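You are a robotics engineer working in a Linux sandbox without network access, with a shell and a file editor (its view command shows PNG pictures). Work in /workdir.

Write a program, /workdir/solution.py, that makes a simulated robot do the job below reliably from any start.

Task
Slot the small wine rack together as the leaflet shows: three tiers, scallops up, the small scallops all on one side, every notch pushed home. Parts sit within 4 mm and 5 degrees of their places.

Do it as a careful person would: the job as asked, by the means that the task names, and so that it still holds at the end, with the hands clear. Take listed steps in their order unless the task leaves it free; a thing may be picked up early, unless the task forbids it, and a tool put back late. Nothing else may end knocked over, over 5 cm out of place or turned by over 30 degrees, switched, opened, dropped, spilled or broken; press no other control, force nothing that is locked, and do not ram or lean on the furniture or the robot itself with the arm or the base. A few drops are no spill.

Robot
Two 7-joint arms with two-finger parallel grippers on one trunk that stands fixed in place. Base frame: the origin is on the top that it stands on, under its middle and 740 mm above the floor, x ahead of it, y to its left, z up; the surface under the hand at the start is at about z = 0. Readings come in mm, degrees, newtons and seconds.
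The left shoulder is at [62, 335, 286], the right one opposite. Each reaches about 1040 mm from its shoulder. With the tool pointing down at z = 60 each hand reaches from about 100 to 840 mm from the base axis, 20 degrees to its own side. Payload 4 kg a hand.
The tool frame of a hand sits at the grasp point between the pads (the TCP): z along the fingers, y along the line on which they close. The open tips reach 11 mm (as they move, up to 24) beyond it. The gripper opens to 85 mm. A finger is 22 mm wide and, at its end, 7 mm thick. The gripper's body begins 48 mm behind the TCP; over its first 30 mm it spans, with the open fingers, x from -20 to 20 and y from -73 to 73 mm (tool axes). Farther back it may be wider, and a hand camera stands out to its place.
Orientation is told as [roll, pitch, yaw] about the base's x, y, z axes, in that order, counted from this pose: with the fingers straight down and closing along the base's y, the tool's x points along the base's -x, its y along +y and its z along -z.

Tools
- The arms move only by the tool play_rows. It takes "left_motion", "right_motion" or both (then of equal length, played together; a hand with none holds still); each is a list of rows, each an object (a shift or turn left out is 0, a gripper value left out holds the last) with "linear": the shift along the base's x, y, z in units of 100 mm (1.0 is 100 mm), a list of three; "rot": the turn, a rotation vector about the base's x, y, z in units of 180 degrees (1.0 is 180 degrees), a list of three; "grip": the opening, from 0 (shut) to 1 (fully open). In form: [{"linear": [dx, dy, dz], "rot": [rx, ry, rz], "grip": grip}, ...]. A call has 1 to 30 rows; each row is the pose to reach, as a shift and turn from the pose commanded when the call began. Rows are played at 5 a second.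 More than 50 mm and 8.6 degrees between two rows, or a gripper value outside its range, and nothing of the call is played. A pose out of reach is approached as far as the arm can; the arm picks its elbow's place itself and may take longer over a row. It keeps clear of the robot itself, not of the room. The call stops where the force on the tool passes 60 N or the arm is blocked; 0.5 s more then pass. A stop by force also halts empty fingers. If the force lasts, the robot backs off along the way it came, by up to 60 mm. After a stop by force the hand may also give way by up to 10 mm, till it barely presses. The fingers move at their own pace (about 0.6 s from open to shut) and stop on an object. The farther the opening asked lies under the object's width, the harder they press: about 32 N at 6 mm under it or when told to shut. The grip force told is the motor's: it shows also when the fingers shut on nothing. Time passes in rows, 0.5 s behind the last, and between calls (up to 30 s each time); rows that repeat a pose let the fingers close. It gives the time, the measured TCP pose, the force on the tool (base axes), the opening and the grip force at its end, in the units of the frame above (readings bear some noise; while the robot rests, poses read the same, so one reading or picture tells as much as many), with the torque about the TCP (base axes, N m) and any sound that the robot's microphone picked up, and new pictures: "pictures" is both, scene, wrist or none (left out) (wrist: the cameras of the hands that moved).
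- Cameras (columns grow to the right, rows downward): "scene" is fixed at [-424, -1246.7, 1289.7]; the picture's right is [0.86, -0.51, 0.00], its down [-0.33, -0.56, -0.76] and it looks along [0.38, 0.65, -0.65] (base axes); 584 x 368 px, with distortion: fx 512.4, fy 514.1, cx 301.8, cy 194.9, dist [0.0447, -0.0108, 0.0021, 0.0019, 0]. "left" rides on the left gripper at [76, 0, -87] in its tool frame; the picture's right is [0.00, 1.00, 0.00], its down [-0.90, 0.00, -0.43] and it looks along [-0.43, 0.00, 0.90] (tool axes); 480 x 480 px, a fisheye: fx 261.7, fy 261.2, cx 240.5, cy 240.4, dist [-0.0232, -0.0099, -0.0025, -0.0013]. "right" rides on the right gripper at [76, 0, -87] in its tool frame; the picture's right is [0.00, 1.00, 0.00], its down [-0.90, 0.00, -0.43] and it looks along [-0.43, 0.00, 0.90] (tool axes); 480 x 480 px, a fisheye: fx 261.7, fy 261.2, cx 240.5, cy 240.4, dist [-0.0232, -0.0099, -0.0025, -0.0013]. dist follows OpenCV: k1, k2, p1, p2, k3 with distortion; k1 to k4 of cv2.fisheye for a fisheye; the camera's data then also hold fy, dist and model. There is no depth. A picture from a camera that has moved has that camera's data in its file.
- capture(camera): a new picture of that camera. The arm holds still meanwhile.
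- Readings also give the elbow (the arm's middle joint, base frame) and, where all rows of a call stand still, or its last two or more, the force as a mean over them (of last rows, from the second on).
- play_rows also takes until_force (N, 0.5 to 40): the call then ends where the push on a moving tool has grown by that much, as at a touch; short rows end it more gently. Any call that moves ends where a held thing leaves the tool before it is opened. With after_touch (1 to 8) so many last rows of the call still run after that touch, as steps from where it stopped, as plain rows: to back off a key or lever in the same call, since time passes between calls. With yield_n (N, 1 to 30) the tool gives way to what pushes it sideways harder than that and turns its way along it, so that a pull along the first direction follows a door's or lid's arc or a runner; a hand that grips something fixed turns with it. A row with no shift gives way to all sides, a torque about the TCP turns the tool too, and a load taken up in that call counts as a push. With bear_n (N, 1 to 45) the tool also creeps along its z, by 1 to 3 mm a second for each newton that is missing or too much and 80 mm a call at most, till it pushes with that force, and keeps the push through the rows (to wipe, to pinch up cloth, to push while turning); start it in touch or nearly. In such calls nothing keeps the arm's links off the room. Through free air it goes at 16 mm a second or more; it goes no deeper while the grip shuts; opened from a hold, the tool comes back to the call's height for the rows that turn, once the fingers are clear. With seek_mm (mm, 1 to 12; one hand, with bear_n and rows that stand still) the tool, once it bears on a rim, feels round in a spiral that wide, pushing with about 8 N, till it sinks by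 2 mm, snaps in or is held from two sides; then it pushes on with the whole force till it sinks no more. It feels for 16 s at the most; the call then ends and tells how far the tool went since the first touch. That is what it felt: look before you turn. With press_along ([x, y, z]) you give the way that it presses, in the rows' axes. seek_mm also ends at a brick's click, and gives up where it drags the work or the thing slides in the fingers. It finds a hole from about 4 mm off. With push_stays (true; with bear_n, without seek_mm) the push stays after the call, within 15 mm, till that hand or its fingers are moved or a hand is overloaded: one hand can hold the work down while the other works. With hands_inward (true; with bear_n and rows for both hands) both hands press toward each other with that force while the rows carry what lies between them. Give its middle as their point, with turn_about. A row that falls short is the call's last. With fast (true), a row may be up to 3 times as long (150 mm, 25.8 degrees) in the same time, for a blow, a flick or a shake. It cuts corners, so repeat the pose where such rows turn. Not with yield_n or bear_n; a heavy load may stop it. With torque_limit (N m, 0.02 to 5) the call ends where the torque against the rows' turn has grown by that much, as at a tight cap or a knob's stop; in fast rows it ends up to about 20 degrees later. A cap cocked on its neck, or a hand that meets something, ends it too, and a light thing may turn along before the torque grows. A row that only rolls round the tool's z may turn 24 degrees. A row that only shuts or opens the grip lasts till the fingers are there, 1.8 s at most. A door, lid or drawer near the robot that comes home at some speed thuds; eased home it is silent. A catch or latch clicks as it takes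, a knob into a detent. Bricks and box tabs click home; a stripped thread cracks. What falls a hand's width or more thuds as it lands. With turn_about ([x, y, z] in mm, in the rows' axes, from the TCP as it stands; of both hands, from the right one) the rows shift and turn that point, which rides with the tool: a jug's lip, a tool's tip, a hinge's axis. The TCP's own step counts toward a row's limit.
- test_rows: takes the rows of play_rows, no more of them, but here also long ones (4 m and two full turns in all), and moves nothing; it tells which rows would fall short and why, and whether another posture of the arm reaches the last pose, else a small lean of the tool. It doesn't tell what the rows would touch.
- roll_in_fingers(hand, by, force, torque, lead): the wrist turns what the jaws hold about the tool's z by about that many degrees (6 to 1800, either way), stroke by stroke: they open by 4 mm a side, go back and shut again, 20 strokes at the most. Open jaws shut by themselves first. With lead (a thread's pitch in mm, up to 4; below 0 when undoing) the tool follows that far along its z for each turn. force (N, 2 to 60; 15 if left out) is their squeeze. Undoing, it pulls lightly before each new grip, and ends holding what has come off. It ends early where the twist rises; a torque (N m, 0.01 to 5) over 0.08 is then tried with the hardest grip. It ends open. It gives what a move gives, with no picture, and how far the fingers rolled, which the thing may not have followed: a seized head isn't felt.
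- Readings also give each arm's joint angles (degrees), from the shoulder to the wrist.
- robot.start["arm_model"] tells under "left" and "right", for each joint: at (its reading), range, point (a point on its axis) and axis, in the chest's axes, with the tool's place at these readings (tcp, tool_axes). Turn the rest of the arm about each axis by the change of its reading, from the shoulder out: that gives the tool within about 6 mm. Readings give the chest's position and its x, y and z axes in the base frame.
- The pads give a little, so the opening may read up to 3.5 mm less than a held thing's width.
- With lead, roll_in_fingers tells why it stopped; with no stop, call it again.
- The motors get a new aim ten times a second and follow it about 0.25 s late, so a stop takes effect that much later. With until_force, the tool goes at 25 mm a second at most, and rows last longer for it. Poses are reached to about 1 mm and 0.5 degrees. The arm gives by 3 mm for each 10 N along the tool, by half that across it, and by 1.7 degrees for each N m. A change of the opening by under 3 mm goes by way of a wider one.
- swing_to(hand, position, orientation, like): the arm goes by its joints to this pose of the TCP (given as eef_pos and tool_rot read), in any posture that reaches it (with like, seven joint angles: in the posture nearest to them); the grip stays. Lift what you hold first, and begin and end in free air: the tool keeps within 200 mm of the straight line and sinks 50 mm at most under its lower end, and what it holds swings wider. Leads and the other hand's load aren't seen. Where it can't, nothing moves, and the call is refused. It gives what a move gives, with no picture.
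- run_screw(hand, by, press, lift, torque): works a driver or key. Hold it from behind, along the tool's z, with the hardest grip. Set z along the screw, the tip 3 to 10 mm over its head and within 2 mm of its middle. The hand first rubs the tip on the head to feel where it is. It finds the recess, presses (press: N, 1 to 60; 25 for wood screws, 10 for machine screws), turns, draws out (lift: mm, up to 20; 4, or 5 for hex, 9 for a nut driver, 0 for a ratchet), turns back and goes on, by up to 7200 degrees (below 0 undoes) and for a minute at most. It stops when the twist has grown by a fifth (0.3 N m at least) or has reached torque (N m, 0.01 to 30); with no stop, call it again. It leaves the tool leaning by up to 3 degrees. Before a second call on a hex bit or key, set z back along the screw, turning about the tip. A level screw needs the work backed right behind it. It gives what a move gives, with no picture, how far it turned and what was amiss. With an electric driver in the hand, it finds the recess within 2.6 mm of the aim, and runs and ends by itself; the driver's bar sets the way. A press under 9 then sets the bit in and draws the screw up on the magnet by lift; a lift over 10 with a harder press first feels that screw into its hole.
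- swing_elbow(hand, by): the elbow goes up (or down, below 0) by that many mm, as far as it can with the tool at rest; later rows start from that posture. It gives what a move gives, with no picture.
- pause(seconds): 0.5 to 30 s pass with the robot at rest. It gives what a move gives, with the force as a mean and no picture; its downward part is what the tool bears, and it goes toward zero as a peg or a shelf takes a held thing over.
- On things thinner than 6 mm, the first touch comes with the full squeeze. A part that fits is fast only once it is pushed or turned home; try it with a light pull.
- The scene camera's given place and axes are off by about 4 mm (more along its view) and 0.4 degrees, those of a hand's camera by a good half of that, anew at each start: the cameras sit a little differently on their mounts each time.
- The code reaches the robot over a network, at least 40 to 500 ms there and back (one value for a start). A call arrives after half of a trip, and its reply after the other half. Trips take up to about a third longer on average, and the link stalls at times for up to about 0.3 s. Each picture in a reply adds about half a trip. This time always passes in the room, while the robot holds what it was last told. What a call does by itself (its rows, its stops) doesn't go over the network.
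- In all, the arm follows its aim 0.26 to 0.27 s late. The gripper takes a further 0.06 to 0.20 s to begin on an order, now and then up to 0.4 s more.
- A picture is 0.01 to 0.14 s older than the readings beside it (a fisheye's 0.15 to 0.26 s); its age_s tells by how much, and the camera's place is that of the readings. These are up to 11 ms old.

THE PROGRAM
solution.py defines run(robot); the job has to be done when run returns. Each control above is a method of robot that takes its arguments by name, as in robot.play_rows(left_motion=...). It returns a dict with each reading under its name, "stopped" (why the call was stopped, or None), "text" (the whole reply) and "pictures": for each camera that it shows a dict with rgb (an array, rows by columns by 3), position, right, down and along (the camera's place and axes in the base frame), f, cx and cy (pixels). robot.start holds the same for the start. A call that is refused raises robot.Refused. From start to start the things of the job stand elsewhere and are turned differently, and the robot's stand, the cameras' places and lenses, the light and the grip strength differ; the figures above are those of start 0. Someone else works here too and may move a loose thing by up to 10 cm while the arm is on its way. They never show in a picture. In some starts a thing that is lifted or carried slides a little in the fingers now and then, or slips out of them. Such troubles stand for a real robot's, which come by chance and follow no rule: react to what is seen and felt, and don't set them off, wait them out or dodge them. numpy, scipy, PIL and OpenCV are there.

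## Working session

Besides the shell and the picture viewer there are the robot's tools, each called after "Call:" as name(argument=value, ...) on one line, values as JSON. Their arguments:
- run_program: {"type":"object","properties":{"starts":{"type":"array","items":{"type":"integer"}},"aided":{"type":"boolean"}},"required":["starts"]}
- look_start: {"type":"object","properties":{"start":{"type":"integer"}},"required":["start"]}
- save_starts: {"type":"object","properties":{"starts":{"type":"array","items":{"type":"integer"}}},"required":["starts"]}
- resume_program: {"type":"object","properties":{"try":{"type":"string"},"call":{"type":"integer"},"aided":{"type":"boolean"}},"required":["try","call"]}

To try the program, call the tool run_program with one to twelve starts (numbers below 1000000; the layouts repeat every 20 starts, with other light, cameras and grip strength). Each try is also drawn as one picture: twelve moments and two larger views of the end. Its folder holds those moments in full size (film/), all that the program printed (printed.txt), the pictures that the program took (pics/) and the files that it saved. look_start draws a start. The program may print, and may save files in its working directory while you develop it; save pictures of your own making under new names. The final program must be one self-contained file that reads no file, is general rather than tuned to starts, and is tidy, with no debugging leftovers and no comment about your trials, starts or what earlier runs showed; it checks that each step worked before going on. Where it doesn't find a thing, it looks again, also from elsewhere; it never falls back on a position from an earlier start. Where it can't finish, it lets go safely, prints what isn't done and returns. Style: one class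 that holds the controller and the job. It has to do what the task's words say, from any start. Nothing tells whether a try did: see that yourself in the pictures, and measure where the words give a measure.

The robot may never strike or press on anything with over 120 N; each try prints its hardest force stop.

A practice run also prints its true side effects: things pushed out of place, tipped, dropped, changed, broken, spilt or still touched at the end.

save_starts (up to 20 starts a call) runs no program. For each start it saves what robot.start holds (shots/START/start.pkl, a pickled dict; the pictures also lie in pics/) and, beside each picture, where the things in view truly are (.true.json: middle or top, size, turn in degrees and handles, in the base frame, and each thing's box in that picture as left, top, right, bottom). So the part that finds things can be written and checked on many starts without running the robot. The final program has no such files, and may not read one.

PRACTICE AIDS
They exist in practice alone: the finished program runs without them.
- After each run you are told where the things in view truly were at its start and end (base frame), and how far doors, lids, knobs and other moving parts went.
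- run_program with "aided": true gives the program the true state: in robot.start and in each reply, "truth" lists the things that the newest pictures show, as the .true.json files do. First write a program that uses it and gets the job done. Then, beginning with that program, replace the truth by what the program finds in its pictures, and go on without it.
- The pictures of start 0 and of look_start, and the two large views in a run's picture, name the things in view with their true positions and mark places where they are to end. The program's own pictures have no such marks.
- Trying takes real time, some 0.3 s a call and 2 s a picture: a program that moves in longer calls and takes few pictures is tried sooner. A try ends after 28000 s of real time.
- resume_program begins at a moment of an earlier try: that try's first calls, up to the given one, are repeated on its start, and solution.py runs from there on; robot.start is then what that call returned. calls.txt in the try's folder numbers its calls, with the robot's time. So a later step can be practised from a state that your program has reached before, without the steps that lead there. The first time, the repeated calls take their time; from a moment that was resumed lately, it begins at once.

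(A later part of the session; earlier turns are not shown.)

```bash
cd /workdir; ls runs | tail -20; echo; cat runs/030_start90/debug.txt | cut -c1-220 | head -150
```

```text
027_start81
027_start84
027_start85
027_start86
027_start87
027_start88
028_start100
028_start89
028_start90
028_start91
028_start92
028_start93
028_start94
028_start95
028_start96
028_start97
028_start98
028_start99
029_start90
030_start90

  ASTRAY 618.0 left [ 12.2 -19.1  33.2   1.7  -0.7 -14.6] [-4.7, 12.0, -0.4, 94.8, 1.8, 74.0, -10.7]
  RACK moved 0.77 [ 8.7 29.9  0.   0.   0.  -3. ]
  slot 4 True [0.1 1.1 1.4] 0.58 1.0
  slot 4 False [1.2 4.  1.9] 0.05 0.25
  flip? bottle 0.778 -0.226
  flip? neck 0.826 -0.194
  fill side 0.74 17 [ 412.1 -275.9   12.1] [ 1. -0. -0.] [-0. -1.  0.]
  fill side 0.42 57 [ 410.7 -281.4   -7.7] [ 1.  -0.1 -0.1] [-0.  -0.8  0.6]
  fill side 0.39 59 [ 412.2 -280.    36.5] [ 1. -0. -0.] [0.  0.8 0.5]
  lying? side 0.809 1748 1.0 [-1.1 -2.4  0.4  0.8  0.5  0.2]
  lying? side 0.772 1762 1.0 [-0.2  3.8 -0.4  0.8 -0.5 -0.2]
  lying? side 0.795 1779 1.0 [-2.6 45.8 14.7 35.2  0.6  4.7]
  lying? side 0.749 1798 1.0 [ 0.9 12.6  3.9 35.2 -0.6 -4.8]
  lying? side 0.644 1731 1.0 [ -0.4  -2.7  -4.  -33.   -0.1  -1.1]
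  lying? side 0.811 1746 1.0 [ -0.2 -52.8  20.2 -33.    0.2   1.1]
FALLEN side [ 411.5 -276.3    9. ] [-0.  1. -0.] 0.81
survey 645.3 12 [('b', 330, 341), ('n', 357, 419), ('s', 413, -226)] 0.78
MOVE 645.3 side right [ 413.1 -225.6] -> [ 340. -262.    0.] 180 PARK hold [ 95.3  19.5 109.7] 20 70 16.8
  UNWIND 671.1 right [ 2.7 14.3 36.1 87.8 -8.5 80.7 34.1] [-24.9  13.2   0.   86.9  -0.1  80.   25. ] 2.26
  UNWOUND 674.3 right [-24.6  13.3   0.6  86.8  -0.5  80.1  25.4] None
  pick 678.7 [-0.2  0.   1.  -0.   0.   0. ] 0.8 surprise 0
  corners 1.0 0.3333333333333333
  RIGHT 687.6 [-0.4 -3.8  1.4  0.3  0.5  1.1] 0.66 w 15.1 [-32.6  36.  -26.8 100.5  -6.   49.3 102.3]
  RIGHT 696.9 [-1.  -6.   1.  -6.2  0.6  0.4] 0.71 w 15.1 [-52.8 -10.5 -55.6 136.3 -11.7  50.2 -84.5]
  RIGHT 700.2 [ 2.5  1.  -2.8  1.1 -1.4 -0.6] 0.62 w 15.1 [-70.5  47.  -25.7 136.6 -29.4  52.7 -18.8]
  SET [ 0.3 -0.8  0.3 -0.2  0.   0. ] [-0.3, 0.1, 0.7] stopped in row 5 (right hand): the force on the tool changed by as much as was asked; the commanded pose now lies on the row's line, as far along as the tool got
  UNWIND 714.2 right [-64.8  22.6 -58.8  85.2  19.4  82.9   5.7] [-13.3  13.4  15.   86.9  -3.5  80.1  28.6] 0.62
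  UNWOUND 718.7 right [-14.1  13.7  14.1  86.6  -3.5  80.4  28.5] None
  slot 4 True [0.2 0.4 0.1] 0.66 1.0
  slot 4 False [0.8 4.  8. ] 0.04 0.37
  flip? side 0.804 -0.001
  flip? bottle 0.778 -0.229
  flip? neck 0.845 -0.188
survey 742.5 12 [('s', 340, -263), ('b', 330, 340), ('n', 357, 419)] 0.78
MOVE 742.5 side right [ 340.4 -263.4] -> [205.3 -45.4 136. ] 88 slot hold [ 0.   0.  91.2] 0 0 3.3
  pick 761.1 [-0.2  0.  -0.  -0.  -0.  -0. ] 0.79 surprise 0
  calib -0.3 0.7 [ 0.5 -0.   0.   0.   0.  -0. ] -0.17
  held [-0.2  0.   0.  -0.   0.1  0. ] 0.7 54 w 18.0
  held [-0.2  0.   0.1 -0.   0.2  0. ] 0.67 54 w 18.0
  seat [(array([-0. , -0.6, -0. ,  0.1]), 0.99, 207), (array([ 0.2, -0.7, -0.1,  0.1]), 0.96, 193)] span 156.39
  down 775.9 [ 0.4 -0.8 -0.1] [-1.2 -0.4  0.2 -0.1 -0.3 -0.1] [-0.8, 0.6, -2.5]
  bear [-1.  -0.4 -0.3  0.2 -0.  -0.1] [0.5, -3.1, 9.1] [0.1, -0.05, 0.05]
  held [-0.3 -0.   0.1  0.   0.3  0. ] 0.72 54 w 18.0
  misfit 779.9 [0.8 0.5 0.3]
MOVE 783.2 bottle left [329.9 340.4] -> [ 314.7 -128.8  216. ] -2 slot hold [ 0.   0.  33.2] 0 0 5.0
  pick 793.0 [-0.3 -0.1  0.   0.   0.  -0.1] 0.79 surprise 0
  calib 0.0 0.75 [-0.1 -0.   0.  -0.   0.  -0. ] -0.31
  held [-0.   0.   0.7 -0.   0.6 -0. ] 0.82 56 w 17.9
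  held [-0.2 -0.   0.8  0.   0.8  0. ] 0.77 56 w 17.9
  seat [(array([-0.4,  0.4, -0.1,  0.1]), 0.67, 203), (array([ 0.4,  0.4, -0. ,  0.2]), 0.56, 63)] span 223.71
  down 811.3 [ 0.5  0.6 -0.3] [ 0.4  0.1  0.3  0.   0.5 -0.2] [-0.4, -0.6, 1.4]
  bear [ 0.9 -0.1  0.1 -0.1  0.4 -0.2] [-0.9, 2.2, 9.7] [0.08, 0.34, 0.09]
  held [-0.3  0.   0.1  0.   0.3 -0. ] 0.91 54 w 17.9
  misfit 815.3 [0.6 0.4 1. ]
  ASTRAY 820.1 left [ 2.3  0.2  3.6 -0.   0.2  0.1] [53.4, 31.1, -14.0, 66.6, 8.1, 82.7, -64.4]
MOVE 820.1 neck left [357. 419.] -> [320.   28.1 216. ] -2 slot hold [ 0.   0.  33.2] 0 0 6.7
  pick 827.5 [ 0.1  0.1  0.   0.   0.  -0.1] 0.87 surprise 0
  calib -0.0 0.71 [ 0.1 -0.  -0.  -0.  -0.   0. ] -0.3
  held [-0.2 -0.1  0.5  0.1  0.4  0. ] 0.81 59 w 18.2
  held [-0.2 -0.1  0.5  0.1  0.4  0. ] 0.8 59 w 18.2
  seat [(array([-0.8, -0.1,  0. , -0.1]), 0.62, 150), (array([-0.,  0.,  0., -0.]), 0.32, 44)] span 224.02
  down 845.3 [ 0.3 -0.3  0.1] [ 0.3 -0.2 -0.6 -0.1 -0.1  0.2] [-0.5, -0.2, 0.3]
  bear [ 0.1 -0.3 -0.7 -0.1 -0.1  0.2] [0.2, 2.5, 10.0] [0.13, 0.04, 0.03]
  held [-0.3 -0.   0.5  0.   0.5 -0.1] 0.75 59 w 18.2
  misfit 849.5 [0.1 0.7 0.9]
  ASTRAY 866.5 right [-1.6 -2.   3.1  0.3 -0.2  0.1] [16.1, -9.9, -4.2, 109.8, -0.7, 80.5, 69.8]
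  slot 5 True [0.4 0.5 0.1] 0.83 1.0
  slot 5 True [0.3 0.6 0.2] 0.81 1.0
survey 885.3 12 [] 9
done 895.1 0
```

```bash
cd /workdir/dev; wc -l src/*; cat src/00_head.py src/05_init.py src/10_motion.py
```

```text
   159 src/00_head.py
    14 src/05_init.py
   155 src/10_motion.py
   205 src/15_room.py
   249 src/20_vision.py
    47 src/30_survey.py
   312 src/35_find.py
   313 src/40_plan.py
   305 src/50_job.py
  1759 total
"""Slot the small wine rack together with two arms, guided by the hand cameras and by touch."""
from collections import Counter
from contextlib import suppress
from types import SimpleNamespace as Record

import cv2
import numpy as np
from scipy.linalg import block_diag
from scipy.ndimage import gaussian_filter, maximum_filter
from scipy.spatial.transform import Rotation

HANDS = ("left", "right")

# Boards, in mm.  A board's own frame: x along it, y across it, z up from the middle of its lower edge.
THICK = 18.0
NOTCH_WIDTH, NOTCH_DEPTH, NOTCH_INSET, LEAD_IN, CORNER = 19.4, 11.0, 24.0, 0.7, 5.0
EAR, SCALLOP_AT = NOTCH_INSET - NOTCH_WIDTH / 2, 48.0
BOARDS = {  # length, height, notched below, scallop (half width, depth)
    "foot": (205.0, 33.6, False, None),
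    "side": (205.0, 101.6, True, None),
    "neck": (272.0, 43.6, True, (16.7, 14.0)),
    "bottle": (272.0, 43.6, True, (35.8, 20.0)),
}
STOCK = ["side"] * 4 + ["neck"] * 3 + ["bottle"] * 3 + ["foot"] * 2
FEET, RAILS, SIDES = ("foot", "foot"), ("neck", "bottle"), ("side", "side")
TIERS = [FEET, RAILS, SIDES, RAILS, SIDES, RAILS]  # the leaflet's steps, from the table up
LEVELS = [0.0, 12.0, 34.0, 114.0, 136.0, 216.0]  # the height of each step's lower edges
OVERLAP = 2 * NOTCH_DEPTH

# How far a fit may take a board from its expected pose: shifts (mm) and turns (degrees) in its own frame.
STANDING_GIVE = np.array([9.0, 9.0, 0.01, 0.001, 0.001, 5.0])
LYING_GIVE = np.array([9.0, 0.01, 9.0, 0.001, 5.0, 0.001])
FALLEN_GIVE = np.array([9.0, 9.0, 9.0, 15.0, 5.0, 5.0])
RACK_GIVE = np.array([1.0, 1.0, 0.01, 0.2, 0.001, 0.5])
FIRM_GIVE = np.array([2.0, 0.05, 0.1, 0.05, 0.05, 0.05])
HELD_GIVE = np.array([4.0, 0.3, 4.0, 0.2, 4.0, 0.2])
PERCHED_GIVE = np.array([4.0, 4.0, 4.0, 2.0, 2.0, 2.0])
# The same for a camera on its mount, with the blur of its edges (pixels): at first, and from one fit to the next.
MOUNT_GIVE = np.array([2.0, 2.0, 2.0, 0.25, 0.25, 0.25, 0.3])
MOUNT_WANDER = np.array([0.2, 0.2, 0.2, 0.02, 0.02, 0.02, 0.08])
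LEAST_EDGES = 40  # so many points of a board's edges have to show before it counts as found

# The table, and the leaflet that leans on it.  Drawings: from and to across the sheet, from and to up its slope.
TABLE_WIDTH, TABLE_BACK, TABLE_FRONT, GRID = 1200.0, -70.0, 700.0, 3.0
SHEET_WIDTH, SHEET_HEIGHT, SHEET_LEAN, SHEET_DEPTH = 420.0, 297.0, 27.0, 193.0
DRAWINGS = [(70, 133, 25, 88), (-145, -55, 18, 28), (-145, -55, 73, 83), (-65, -55, 18, 83), (-145, -135, 18, 83),
            (120, 182, 110, 160), (22, 72, 110, 160), (-76, -28, 110, 160)]

# Hands.
SHOULDERS = {"left": np.array([60.0, 330.0, 286.0]), "right": np.array([60.0, -330.0, 286.0])}
UPPER_ARM, FOREARM, WRIST_TO_TCP, FULL_OPENING = 421.0, 314.5, 309.5, 85.0
FINGER_WIDTH, ELBOW_RADIUS, WALL_GAP = 22.0, 67.0, 30.0
ROW_SHIFT, ROW_TURN, ELBOW_DRIFT = 46.0, 8.0, 20.0
TOOL_DOWN = np.diag([-1.0, 1.0, -1.0])
LENS_AT = np.array([75.85, 0.0, -87.0])
LENS_AXES = np.array([[0.0, -0.9026, -0.4305], [1.0, 0.0, 0.0], [0.0, -0.4305, 0.9026]])
SURVEY_STEP, TRAVEL_HEIGHT = 118.0, 140.0
HEADROOM, SLIDE_ROOM, APPROACH, SLANT = 24.0, 24.0, 36.0, 42.0
TOUCH, PUSH, GIVE_PER_NEWTON = 6.0, 12.0, 0.3
SWEEPS = [  # stations: x, step along the table, z, yaw
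    [(280, 1, 300, -90)] + [(255, step, 300, -180) for step in range(5)] + [(255, 3.5, 180, -180)],
    [(380, step, 340, -180) for step in (3.5, 2.5, 1.5, 0.5)] + [(300, step, 340, -90) for step in (1.5, 3)]]
# Tries at entering a pair of notches: shifts along and across the board (mm), and a turn (degrees).
NUDGES = [(0, 0, 0), (0, 0, 0), (0, 1, 0), (0, -1, 0), (1, 0, 0), (-1, 0, 0), (0, 0, 0.5), (0, 0, -0.5)]
MOST_MOVES, TALL, BLIND_COST = 40, 2000.0, 20.0
DETOURS = [(bulge, timing) for bulge in ((0, 0), (40, 0), (0, -60), (40, -60), (90, 0), (90, -120), (-40, 0))
           for timing in (0.0, 0.5, -0.5)]
HAND_SECTIONS = [  # in the tool frame: z from and to, x from and to, half width from and to
    (24, 18, -11, 11, 21, 26), (18, -11, -11, 11, 26, 27), (-11, -20, -17, 17, 28, 47), (-20, -70, -23, 23, 47, 69),
    (-70, -80, -23, 23, 69, 69), (-72, -135, -58, 46, 46, 46), (-76, -135, 46, 100, 17, 17),
    (-135, -170, -50, 80, 49, 49), (-170, -260, -50, 50, 50, 50), (-260, -360, -62, 62, 62, 62)]


def debug(*a): print(*a, file=open('debug.txt', 'a'))  #DBG
def frame(axes=np.eye(3), origin=(0.0, 0.0, 0.0)):
    pose = np.eye(4)
    pose[:3, :3], pose[:3, 3] = axes, origin
    return pose


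def turn(axis, degrees):
    return Rotation.from_euler(axis, degrees, degrees=True).as_matrix()


def upright(x, y, yaw, z=0.0):
    return frame(turn("z", yaw), (x, y, z))


def tool_pose(x, y, z, yaw, tilt=0.0):
    """The tool pointing down, then tilted about the line on which its fingers close."""
    return frame(turn("z", yaw) @ TOOL_DOWN @ turn("y", -tilt), (x, y, z))


def twist(values):
    """The pose for a shift (mm) and a rotation vector (degrees)."""
    return frame(Rotation.from_rotvec(values[3:], degrees=True).as_matrix(), values[:3])


def untwist(pose):
    return np.r_[pose[:3, 3], Rotation.from_matrix(pose[:3, :3]).as_rotvec(degrees=True)]


def inverse(pose):
    return frame(pose[:3, :3].T, -pose[:3, :3].T @ pose[:3, 3])


def apply(pose, points):
    return np.asarray(points, float) @ pose[:3, :3].T + pose[:3, 3]


def yaw_of(pose):
    return np.degrees(np.arctan2(pose[1, 0], pose[0, 0]))


def wrap(angle, period=360.0):
    return (angle + period / 2) % period - period / 2


def raised(pose, by):
    return frame(pose[:3, :3], pose[:3, 3] + (0, 0, by))


def both_ways(pose):
    """A board's pose, and the same with its ends exchanged."""
    return pose, pose @ frame(turn("z", 180))


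def lean_of(pose):
    """The angle between the pose's z axis and the plumb line."""
    return np.degrees(np.arccos(min(abs(pose[2, 2]), 1.0)))


def standing(pose):
    return pose[2, 2] > 0.9999 and abs(pose[2, 3]) < 1


def fallen(pose):
    return pose[2, 2] < 0.95


def by_ear(hold):
    """Whether the fingers close along the board, and not on its faces."""
    return abs(hold[0, 1]) > 0.5


def plain(hold):
    """Whether the fingers come over the board's top and close on its faces."""
    return not by_ear(hold) and hold[2, 2] < 0


def levelled(pose, lift=0.0):
    """The tool at the same place and heading, but pointing straight down."""
    return tool_pose(*pose[:3, 3] + (0, 0, lift), np.degrees(np.arctan2(-pose[0, 1], pose[1, 1])))


def corners(xs, ys, zs):
    return np.stack(np.meshgrid(xs, ys, zs, indexing="ij"), axis=-1).reshape(-1, 3).astype(float)


    """The controller for both arms, and the job."""

    def __init__(self, robot):
        self.robot, self.state = robot, dict(robot.start, pictures=dict(robot.start["pictures"]))
        self.shapes = {kind: self.make_shape(kind) for kind in BOARDS}
        self.holds = {kind: self.make_holds(kind) for kind in BOARDS}
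        self.ear_holds = {kind: self.make_ear_holds(kind) for kind in BOARDS}
        self.hand_points, self.slots = self.make_hand(), self.make_slots()
        self.aim = {hand: self.tool(hand) for hand in HANDS}
        self.mount = {hand: np.eye(4) for hand in HANDS}
        self.fringe = {hand: -0.4 for hand in HANDS}
        self.mount_trust = np.diag(np.tile(MOUNT_GIVE, 2) ** -2.0)
        self.parts, self.leaflet, self.site, self.table_left = [], None, None, TALL
        self.in_doubt, self.just_surveyed, self.failed_grips = False, False, []

    # ------------------------------------------------------------------ readings and plain moves

    def tool(self, hand):
        return frame(turn("xyz", self.state[hand + "_tool_rot"]) @ TOOL_DOWN, self.state[hand + "_eef_pos"])

    def opening(self, hand):
        return float(self.state[hand + "_grip_width"])

    def joints(self, hand):
        return np.array(self.state[hand + "_joint angles"], float)

    def play(self, paths, opening=None, rest=0, pictures=False, **options):
        """Play a list of tool poses for each hand named, then rest; tell why it stopped, if it did."""
        count = max(len(path) for path in paths.values()) + rest
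        paths = {hand: list(path) + [path[-1]] * (count - len(path)) for hand, path in paths.items()}
        done, stopped = 0, None
        while done < count and not stopped:
            size = min(30, count - done)
            for path in paths.values():
                turns = [np.linalg.norm(untwist(inverse(a) @ b)[3:])
                         for a, b in zip(path[done:done + size], path[done + 1:done + size])]
                size = min(size, 1 + int((np.cumsum(turns) < 150).sum()))
            if "left" in paths:
                if not self.safe_rows(paths["left"][done:done + 1]):
                    self.tuck_elbow()
                size = max(self.safe_rows(paths["left"][done:done + size]), 1)
            for hand, path in paths.items():
                options[hand + "_motion"] = [self.row(hand, pose, opening) for pose in path[done:done + size]]
                self.aim[hand] = path[done + size - 1]
            done += size
            if pictures and done == count:
                options["pictures"] = "wrist"
            self.state = self.robot.play_rows(**options)
            stopped = self.state["stopped"] or ("fell short" if "out of reach" in self.state["text"] else None)
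            if stopped and "until_force" not in options: debug('  STOP', self.state['time'], stopped)  #DBG
        lag = max(np.linalg.norm((self.tool(hand) - self.aim[hand])[:3, 3]) for hand in paths)
        if lag > 2.5 and not stopped and "bear_n" not in options:
            self.state = self.robot.pause(seconds=0.5)
        for hand in paths:
            self.track_aim(hand, touching="bear_n" in options or bool(stopped and "until_force" in options))
        return stopped

    def row(self, hand, pose, opening):
        spin = Rotation.from_matrix(pose[:3, :3] @ self.aim[hand][:3, :3].T).as_rotvec(degrees=True)
        row = {"linear": ((pose - self.aim[hand])[:3, 3] / 100).tolist(), "rot": (spin / 180).tolist()}
        if opening is not None:
            row["grip"] = float(opening / FULL_OPENING)
        return row

    def track_aim(self, hand, touching):
        """Rows count from the commanded pose, which no reading tells: keep an estimate of it."""
        if touching:
            depth = GIVE_PER_NEWTON * max(self.state[hand + "_ft_force"][2], 0)
            self.aim[hand] = raised(self.aim[hand], (self.tool(hand) - self.aim[hand])[2, 3] - depth)
        error = untwist(inverse(self.aim[hand]) @ self.tool(hand))
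        if touching:
            error[2] = 0
        astray = np.linalg.norm(error[:3]) > 4 or np.linalg.norm(error[3:]) > 2
        if astray: debug('  ASTRAY', self.state['time'], hand, error, self.state[hand + '_joint angles'])  #DBG
        self.aim[hand] = self.aim[hand] @ twist(error * (1.0 if astray else 0.0 if touching else 0.25))

    @staticmethod
    def paced(poses, step=ROW_SHIFT):
        """Rows along a list of nearby poses, starting and ending gently."""
        moves = np.array([untwist(inverse(a) @ b) for a, b in zip(poses, poses[1:])])
        cost = np.maximum(np.linalg.norm(moves[:, :3], axis=1) / step, np.linalg.norm(moves[:, 3:], axis=1) / ROW_TURN)
        marks = np.r_[0, np.cumsum(cost + 1e-9)]
        speeds = [1.0]
        while sum(speeds) < marks[-1] or (len(speeds) == 1 and marks[-1] > 0.3):
            count = len(speeds) + 1
            speeds = [min(1.0, 0.5 * (i + 1), 0.2 + 0.4 * (count - 1 - i)) for i in range(count)]
        rows = []
        for mark in np.cumsum(speeds) / sum(speeds) * marks[-1]:
            i = min(np.searchsorted(marks, mark) - 1, len(moves) - 1)
            rows.append(poses[i] @ twist(moves[i] * (mark - marks[i]) / (marks[i + 1] - marks[i])))
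        return rows

    def move(self, hand, goal, step=30.0, **options):
        """A short straight move."""
        return self.play({hand: self.paced([self.aim[hand], goal], step)}, **options)

    def travel(self, goals, floor=0.0, **options):
        """Take the hands to their goals over whatever is in the way; tell whether they got there."""
        paths = {}
        for hand, goal in goals.items():
            across = self.route(hand, goal, floor)
            paths[hand] = (self.paced([self.aim[hand], across[0]], 36.0) + self.paced(across)
                           + self.paced([across[-1], goal], 36.0))
        stopped = self.play(paths, rest=1, **options)
        return not stopped and all(np.linalg.norm((self.tool(hand) - goal)[:3, 3]) < 8 for hand, goal in goals.items())

    def retire(self, hand):
        if np.abs(untwist(inverse(self.rest_pose(hand)) @ self.tool(hand))).max() > 5:
            self.travel({hand: self.rest_pose(hand)}, floor=TRAVEL_HEIGHT)

    def ready_arm(self, hand, stops):
        """If the arm wouldn't be at ease on its way through these poses, change its posture first, at rest."""
        stops = stops + [self.rest_pose(hand)]
        if self.cramp(hand, self.joints(hand), stops) < 1:
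            return
        self.retire(hand)
        postures = [self.joints(hand)]
        postures += [self.posture(hand, self.tool(hand), third) for third in (0, 15, -15, 30, -30, 45)]
        best = np.argmin([self.cramp(hand, angles, stops) + 0.03 * i for i, angles in enumerate(postures)])
        debug('  UNWIND', self.state['time'], hand, self.joints(hand), postures[best], round(self.cramp(hand, postures[best], stops), 2))  #DBG
        if best:
            self.swing(hand, postures[best])

    def swing(self, hand, angles):
        """Change the arm's posture, with the tool where it is."""
        with suppress(self.robot.Refused):
            self.state = self.robot.swing_to(hand=hand, position=self.state[hand + "_eef_pos"],
                                             orientation=self.state[hand + "_tool_rot"], like=angles.tolist())
            self.aim[hand] = self.tool(hand)
        debug('  UNWOUND', self.state['time'], hand, self.joints(hand), self.state['stopped'])  #DBG

    def safe_rows(self, path):
        """How many of these rows the left arm may play unwatched: it picks its elbow's place itself, near a wall."""
        angles, doubt = self.joints("left"), 0.0
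        for count, (last, pose) in enumerate(zip([self.aim["left"]] + path, path)):
            step, angles = untwist(inverse(last) @ pose), self.toward("left", angles, pose)
            doubt += ELBOW_DRIFT * max(np.linalg.norm(step[:3]) / ROW_SHIFT, np.linalg.norm(step[3:]) / ROW_TURN)
            if doubt > 0.5 and self.elbow_room("left", angles) < 12 + doubt:
                return count
        return len(path)

    def tuck_elbow(self):
        """Swing the left elbow a little away from the wall."""
        angles = self.joints("left")
        tool, _, slopes = self.linkage("left", angles)
        spare = np.linalg.svd(slopes)[2][-1]
        postures = [self.toward("left", angles + degrees * spare, tool) for degrees in (-25, 25)]
        r0 = self.elbow_room("left", angles)  #DBG
        self.swing("left", max(postures, key=lambda posture: self.elbow_room("left", posture)))
        debug('  TUCK', self.state['time'], round(r0), '->', round(self.elbow_room("left", self.joints("left"))), angles, untwist(inverse(tool) @ self.linkage('left', self.joints('left'))[0]))  #DBG

    def settle(self, hand, goal):
        """The joints move in small steps: try for the step nearest to the goal; tell whether nothing was in the way."""
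        for _ in range(4):
            if self.move(hand, goal, 8.0, rest=1, until_force=TOUCH):
                return False
            error = np.abs(untwist(inverse(goal) @ self.tool(hand)))
            if error[0] < 0.6 and error[1] + 2 * error[5] < 0.9:
                break
        return True

    def set_fingers(self, hand, opening, **options):
        self.play({hand: [self.aim[hand]]}, opening=opening, rest=1, **options)

    def look(self, hand):
        """The picture that came with the last move, or else a new one."""
        pictures = self.state.get("pictures") or {}
        picture = pictures.pop(hand, None) or self.robot.capture(camera=hand)["pictures"][hand]
        return self.make_view(hand, picture)
```

```bash
cd /workdir/dev; cat src/50_job.py
```

```text
    # ------------------------------------------------------------------ the job

    def survey(self, views=()):
        """Look the table over and find every part anew; what isn't found is looked for from elsewhere."""
        first, views = self.leaflet is None, list(views)
        floor = max([0 if first else 300] + [self.part_column(part.kind, part.pose)[-1] + 80 for part in self.parts])
        for stations in SWEEPS:
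            views += self.sweep([(x, step, max(z, floor), yaw) for x, step, z, yaw in stations])
            leaflet = self.find_leaflet(views)
            self.leaflet = self.leaflet if leaflet is None else leaflet
            self.dump('find', [v.key for v in views])  #DBG
            self.parts = self.find_parts(views, calibrate=first)
            debug('survey', self.state['time'], len(self.parts), [(p.kind[0], *np.round(p.pose[:2, 3]).astype(int).tolist()) for p in self.loose()], round(min([9] + [p.match for p in self.loose()]), 2))  #DBG
            if self.leaflet is not None and len(self.parts) == len(STOCK):
                break
        if self.leaflet is None:
            raise RuntimeError("the leaflet can't be found, so the hands can't keep clear of it")
        self.in_doubt, self.just_surveyed = False, True

    def holding(self, hand):
        return EAR - 4 < self.opening(hand) < THICK + 3.5

    def approach(self, part, hold):
        """Where the tool starts its last stretch to this hold."""
        if not plain(hold):
            return part.pose @ hold @ frame(origin=(0, 0, -APPROACH))
        return part.pose @ raised(hold, max(self.shapes[part.kind].height, 44) + 32 - hold[2, 3])

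    def pick(self, move):
        """Look at the part from above, take it, and tell whether it is in the hand."""
        hand, part, width = move.hand, move.part, EAR if by_ear(move.hold) else THICK
        part.pose, self.in_doubt = move.source, True
        self.bed_down(part)
        near = self.approach(part, move.hold)
        over = raised(near, max(TRAVEL_HEIGHT - near[2, 3], 28))
        if not self.travel({hand: over}, floor=TRAVEL_HEIGHT, opening=width + 9, pictures=True):
            return False
        view = self.look(hand)
        self.fit([view], [part], self.parts, (5, 3, 2))
        debug('  pick', self.state['time'], untwist(inverse(move.source) @ part.pose), round(part.match, 2), 'surprise', self.surprise(view))  #DBG
        if part.match < 0.45 or (self.surprise(view) > 400 and not self.just_surveyed):
            return False
        grip, near = part.pose @ move.hold, self.approach(part, move.hold)
        cramped = self.clearance(apply(grip, self.hand_points), self.surroundings(hand, part).columns).min() < 1
        if cramped or (part.kind == "side" and fallen(part.pose) and self.mend_top(view, part)):
            self.in_doubt = False
            return False
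        if self.move(hand, near):
            return False
        if self.move(hand, grip, 10.0, until_force=TOUCH) and np.linalg.norm((self.tool(hand) - grip)[:3, 3]) > 3.5:
            debug('  touched', untwist(inverse(grip) @ self.tool(hand)), self.state[hand + '_ft_force'])  #DBG
            self.move(hand, near)
            self.move(hand, over)
            return False
        self.set_fingers(hand, 0, pictures=True)
        if not self.holding(hand):
            debug('  width', self.opening(hand))  #DBG
            self.let_go(hand)
            return False
        self.in_doubt = False
        part.held, part.hold, part.pose = hand, move.hold, inverse(self.tool(hand)) @ part.pose
        if plain(move.hold):
            self.centre_in_fingers(part)
            if standing(move.source):
                self.calibrate_on(self.look(hand), part)
        return True

    def mend_top(self, view, part):
        """Only its cut corners tell a side's top: turn its pose round if they show below, and tell whether they do."""
        shape = self.shapes[part.kind]
        below, above = (self.support([view], part, corners((shape.low[0] + 1, shape.high[0] - 1), (-8, 0, 8), (z,)))
                        for z in (1, shape.height - 1))
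        debug('  corners', below, above)  #DBG
        if above > below + 0.4:
            part.pose = part.pose @ self.flip(part.kind)
        return above > below + 0.4

    def calibrate_on(self, view, part):
        """A board that is gripped but still stands on the table has a known pose: true up the camera on it."""
        before = dict(self.mount), dict(self.fringe), self.mount_trust
        p0 = part.pose  #DBG
        part.give = FIRM_GIVE
        self.fit([view], [part], self.parts, (4, 3, 2), calibrate=True)
        debug('  calib', untwist(inverse(p0) @ part.pose)[0].round(1), round(part.match, 2), untwist(inverse(before[0][view.hand]) @ self.mount[view.hand]), round(self.fringe[view.hand], 2))  #DBG
        if part.match < 0.55:
            self.mount, self.fringe, self.mount_trust = before
        self.centre_in_fingers(part)

    @staticmethod
    def centre_in_fingers(part):
        """Between the pads a board can only shift and turn in its own plane."""
        part.pose = inverse(part.hold) @ twist(untwist(part.hold @ part.pose) * (1, 0, 1, 0, 1, 0))

    def follow_slide(self, view, part):
        """Measure how the part lies in the fingers now; tell whether it is still there and that is clear."""
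        if not self.holding(part.held):
            return False
        before, part.give = part.pose, HELD_GIVE
        self.fit([view], [part], self.parts, (6, 4, 3, 2))
        if part.match < 0.55 or np.abs(untwist(inverse(before) @ part.pose)).max() > 6:
            debug('  first try', untwist(inverse(before) @ part.pose), round(part.match, 2))  #DBG
            part.pose = before
            self.search([view], part, self.parts, np.arange(-28, 9, 4), np.arange(-16, 17, 4))
        slide = untwist(inverse(before) @ part.pose)
        debug('  held', slide, round(part.match, 2), part.expected, 'w', self.opening(part.held))  #DBG
        if np.abs(slide).max() < 0.7 or part.match < 0.4:
            part.pose = before
        self.centre_in_fingers(part)
        return part.match >= 0.4

    def let_go(self, hand):
        self.set_fingers(hand, (self.opening(hand) if self.holding(hand) else THICK) + 9)
        self.move(hand, raised(self.aim[hand], 55), 18.0)

    def supports(self, slot):
        return [other.part for other in self.slots if slot is not None and other.tier == slot.tier - 1]

    def seat(self, slot, target, views):
        """Where a board belongs, going by the notches of the two that carry it; None if they aren't there."""
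        supports = self.supports(slot)
        olds = [p.pose for p in supports]  #DBG
        for part in supports:
            part.pose, part.give = upright(*part.pose[:2, 3], yaw_of(part.pose), LEVELS[slot.tier - 1]), RACK_GIVE
        self.fit(views, supports, self.parts, (4, 3, 2))
        notches = []
        for part in supports:
            shape = self.shapes[part.kind]
            reach = shape.length / 2 - NOTCH_INSET
            ends = apply(part.pose, corners((-reach, reach), (0,), (shape.height - NOTCH_DEPTH,)))
            notches.append(ends[np.linalg.norm(ends - target[:3, 3], axis=1).argmin(), :2])
        line = (notches[0] - notches[1]) * np.sign((notches[0] - notches[1]) @ target[:2, 0])
        debug('  seat', [(untwist(inverse(o) @ p.pose)[[0, 1, 3, 5]], round(p.match, 2), p.expected) for o, p in zip(olds, supports)], 'span', round(np.linalg.norm(line), 2))  #DBG
        if sum(part.match * part.expected for part in supports) < 0.4 * sum(part.expected for part in supports):
            return None
        return upright(*np.mean(notches, axis=0), np.degrees(np.arctan2(line[1], line[0])), LEVELS[slot.tier])

    def misfit(self, kind, pose, target):
        """How far a board's notches are from their places, whichever way round: along, across and in height."""
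        reach = self.shapes[kind].length / 2 - NOTCH_INSET
        ends = corners((-reach, reach), (0,), (0,))
        errors = [np.abs(apply(inverse(way) @ pose, ends) - ends).max(axis=0) for way in both_ways(target)]
        return np.min(errors, axis=0)

    def lower(self, hand, part, target, overlap):
        """Go down till the part touches, and push it into its notches if it has any to enter."""
        goal = target @ inverse(part.pose)
        free = self.settle(hand, raised(goal, overlap / 2 + 3))
        t0, e0 = self.state['time'], untwist(inverse(target) @ self.tool(hand) @ part.pose)  #DBG
        if free:
            self.move(hand, raised(goal, -5), 6.0, until_force=TOUCH)
        debug('  down', t0, e0[[0, 1, 5]], untwist(inverse(target) @ self.tool(hand) @ part.pose), self.state[hand + '_ft_force'])  #DBG
        if overlap and self.holding(hand):
            self.play({hand: [self.aim[hand]]}, rest=4, bear_n=PUSH, press_along=[0, 0, -1])
            debug('  bear', untwist(inverse(target) @ self.tool(hand) @ part.pose), self.state[hand + '_ft_force'], self.state[hand + '_moment'])  #DBG
        self.move(hand, raised(self.aim[hand], (self.tool(hand) - self.aim[hand])[2, 3]), pictures=True)

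    def place(self, hand, part, target, slot):
        """Carry the held part to its target and set it down or slot it in; tell whether it is there."""
        overlap = OVERLAP if self.supports(slot) else 0.0
        if not self.travel({hand: raised(target @ inverse(part.pose), overlap + 50)}, pictures=True):
            return False
        views = [self.look(hand)]
        if not self.follow_slide(views[0], part):
            return False
        for attempt, (along, across, yaw) in enumerate(NUDGES):
            if overlap:
                self.move(hand, raised(target @ inverse(part.pose), overlap + 12), 20.0, rest=1, pictures=True)
                views[1:] = [self.look(hand)]
                if not self.follow_slide(views[1], part):
                    return False
                target = self.seat(slot, target, views)
                if target is None:
                    return False
            self.lower(hand, part, target @ upright(along, across, yaw) if overlap else target, overlap)
            if not self.follow_slide(self.look(hand), part):
                return False
            misfit = self.misfit(part.kind, self.tool(hand) @ part.pose, target)
            debug('  misfit', self.state['time'], misfit)  #DBG
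            exact = slot is not None and slot.tier == 0 and len(self.open_slots(["foot"])) == 1
            height = (self.tool(hand) @ part.pose - target)[2, 3]
            if abs(height) < 2.8 and misfit[2] < 5.0 and misfit[1] < (1.0 + 0.2 * attempt if exact else 5.0):
                self.release(hand, part, slot, target[2, 3])
                return True
            self.move(hand, raised(self.aim[hand], 8 + overlap / 2), 8.0)
        return False

    def release(self, hand, part, slot, level):
        pose = self.tool(hand) @ part.pose
        part.held, part.slot, part.pose = None, slot, upright(*pose[:2, 3], yaw_of(pose), level)
        self.let_go(hand)
        if slot is not None:
            slot.part = part
            self.follow_site()

    def follow_site(self):
        """The rack stands where its first foot came to stand, and then where its topmost whole tier is."""
        filled = [slot for slot in self.slots if slot.part]
        pair = filled[:len(filled) // 2 * 2][-2:] or filled
        yaw = yaw_of(self.site)
        yaw += np.mean([wrap(yaw_of(slot.part.pose) - yaw_of(slot.local) - yaw, 180) for slot in pair])
        middle = np.mean([slot.part.pose[:3, 3] - turn("z", yaw) @ slot.local[:3, 3] for slot in pair], axis=0)
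        self.site = upright(*middle[:2], yaw)

    def follow_swing(self, view, part):
        """A board held by its ear swings between the pads: measure how it hangs."""
        pivot, before, part.give, fits = frame(origin=(0, 0, 18)), part.pose, PERCHED_GIVE, [(0.45, part.pose)]
        for angle in np.arange(-63, 64, 7):
            part.pose = pivot @ frame(turn("y", angle)) @ inverse(pivot) @ before
            self.fit([view], [part], self.parts, (8, 6, 4, 3, 2))
            fits.append((part.match * part.expected / (part.expected + 20), part.pose))
        part.match, part.pose = max(fits, key=lambda fit: fit[0])
        debug('  RIGHT', self.state['time'], untwist(inverse(before) @ part.pose), round(max(f[0] for f in fits[1:]), 2), 'w', self.opening(part.held), self.joints(part.held))  #DBG

    def turn_over(self, move):
        """Carry a board in an odd hold to its target and set it down at a slant; tell whether it got there."""
        hand, part, goal = move.hand, move.part, move.target @ move.hold
        height = self.shapes[part.kind].height
        self.move(hand, raised(self.aim[hand], height - 30), 15.0, rest=1, pictures=True)
        if by_ear(move.hold):
            self.follow_swing(self.look(hand), part)
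        over = (levelled if lean_of(goal) > SLANT else raised)(goal, max(75, height + 30 - goal[2, 3]))
        if not (self.holding(hand) and self.travel({hand: over}, pictures=True)):
            return False
        if standing(move.target):
            for lift in (30, 15):
                self.follow_swing(self.look(hand), part)
                goal = move.target @ inverse(part.pose)
                if not self.holding(hand) or self.move(hand, raised(goal, lift), rest=1, pictures=True):
                    return False
        else:
            self.move(hand, raised(goal, (over - goal)[2, 3]))
        self.move(hand, raised(goal, -10), 6.0, until_force=TOUCH / 2)
        debug('  SET', untwist(inverse(move.target) @ self.tool(hand) @ part.pose), self.state[hand + '_ft_force'], self.state['stopped'])  #DBG
        part.held, part.pose, self.in_doubt = None, move.target, True
        self.set_fingers(hand, self.opening(hand) + 9)
        self.move(hand, self.aim[hand] @ frame(origin=(0, 0, -APPROACH)), 12.0)
        self.move(hand, raised(self.aim[hand], 30))
        self.move(hand, levelled(self.aim[hand], 20))
        return True

    def carry_out(self, move):
        hand, part = move.hand, move.part
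        debug('MOVE', self.state['time'], part.kind, hand, part.pose[:2, 3], '->', move.target[:3, 3], round(yaw_of(move.target)), 'slot' if move.slot else 'PARK', 'hold', move.hold[:3, 3], round(lean_of(move.source @ move.hold)), round(lean_of(move.target @ move.hold)), round(move.cost, 1))  #DBG
        source, target = move.source @ move.hold, move.target @ move.hold
        stops = [(levelled if lean_of(target) > SLANT else raised)(target, 75), target]
        self.retire(HANDS[hand == "left"])
        self.ready_arm(hand, [raised(source, 75), source] + stops + stops[:1])
        if self.pick(move):
            self.move(hand, raised(self.aim[hand], 30), 15.0)
            if self.place(hand, part, move.target, move.slot) if plain(move.hold) else self.turn_over(move):
                self.just_surveyed = False
                return
            self.in_doubt = True
            debug('  PUTBACK', self.state['time'], self.holding(hand), self.tool(hand)[:3, 3])  #DBG
            if self.holding(hand):
                self.travel({hand: raised(move.source @ inverse(part.pose), 45)})
            self.put_down(part)
        self.failed_grips.append((hand, source))

    def put_down(self, part):
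        """Stand a held part on what is under it, and let go; if it has left the fingers, its place isn't known."""
        hand = part.held
        if self.holding(hand):
            height = apply(self.tool(hand) @ part.pose, self.shapes[part.kind].hull)[:, 2].min()
            self.move(hand, raised(self.aim[hand], -height - 15), 6.0, until_force=TOUCH)
        if self.holding(hand):
            part.held, part.pose = None, self.tool(hand) @ part.pose
        else:
            self.parts = [other for other in self.parts if other is not part]
        self.let_go(hand)

    def build(self):
        """Move by move; the table is surveyed again after any mishap, and once more to check the finished rack."""
        self.survey(self.find_wall())
        for _ in range(MOST_MOVES):
            if self.just_surveyed and not any(slot.part for slot in self.slots):
                self.choose_site()
            self.dump('plan')  #DBG
            self.carry_out(self.next_move())
            if self.in_doubt or not self.open_slots(BOARDS):
                self.survey()
                if not self.open_slots(BOARDS):
                    return
        raise RuntimeError("too many moves went wrong")

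    def dump(self, name, extra=None):  #DBG
        import pickle  #DBG
        pickle.dump((name, self.state['time'], extra, {k: v for k, v in vars(self).items() if k not in ('robot', 'shapes', 'holds', 'ear_holds', 'hand_points', 'surprise_mask', 'state')}, dict(self.state, pictures={})), open('states.pkl', 'ab'))  #DBG
    def work(self):
        """Build the rack; whatever happens, let go, take the hands away and tell what is left undone."""
        np.set_printoptions(precision=1, suppress=True, linewidth=200, legacy='1.25')  #DBG
        try:
            self.build()
        except (RuntimeError, ValueError, self.robot.Refused) as problem:
            debug('Not finished', problem, __import__('traceback').format_exc())  #DBG
            print("Stopped:", problem)
        with suppress(self.robot.Refused):
            for part in [part for part in self.parts if part.held]:
                self.put_down(part)
            for hand in HANDS:
                self.retire(hand)
        missing = [f"{slot.kind} board of layer {slot.tier + 1}" for slot in self.slots if not slot.part]
        print("Not in place: " + ", ".join(missing) if missing else "The rack is complete.")
        debug('done', self.state['time'], len(missing))  #DBG
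```

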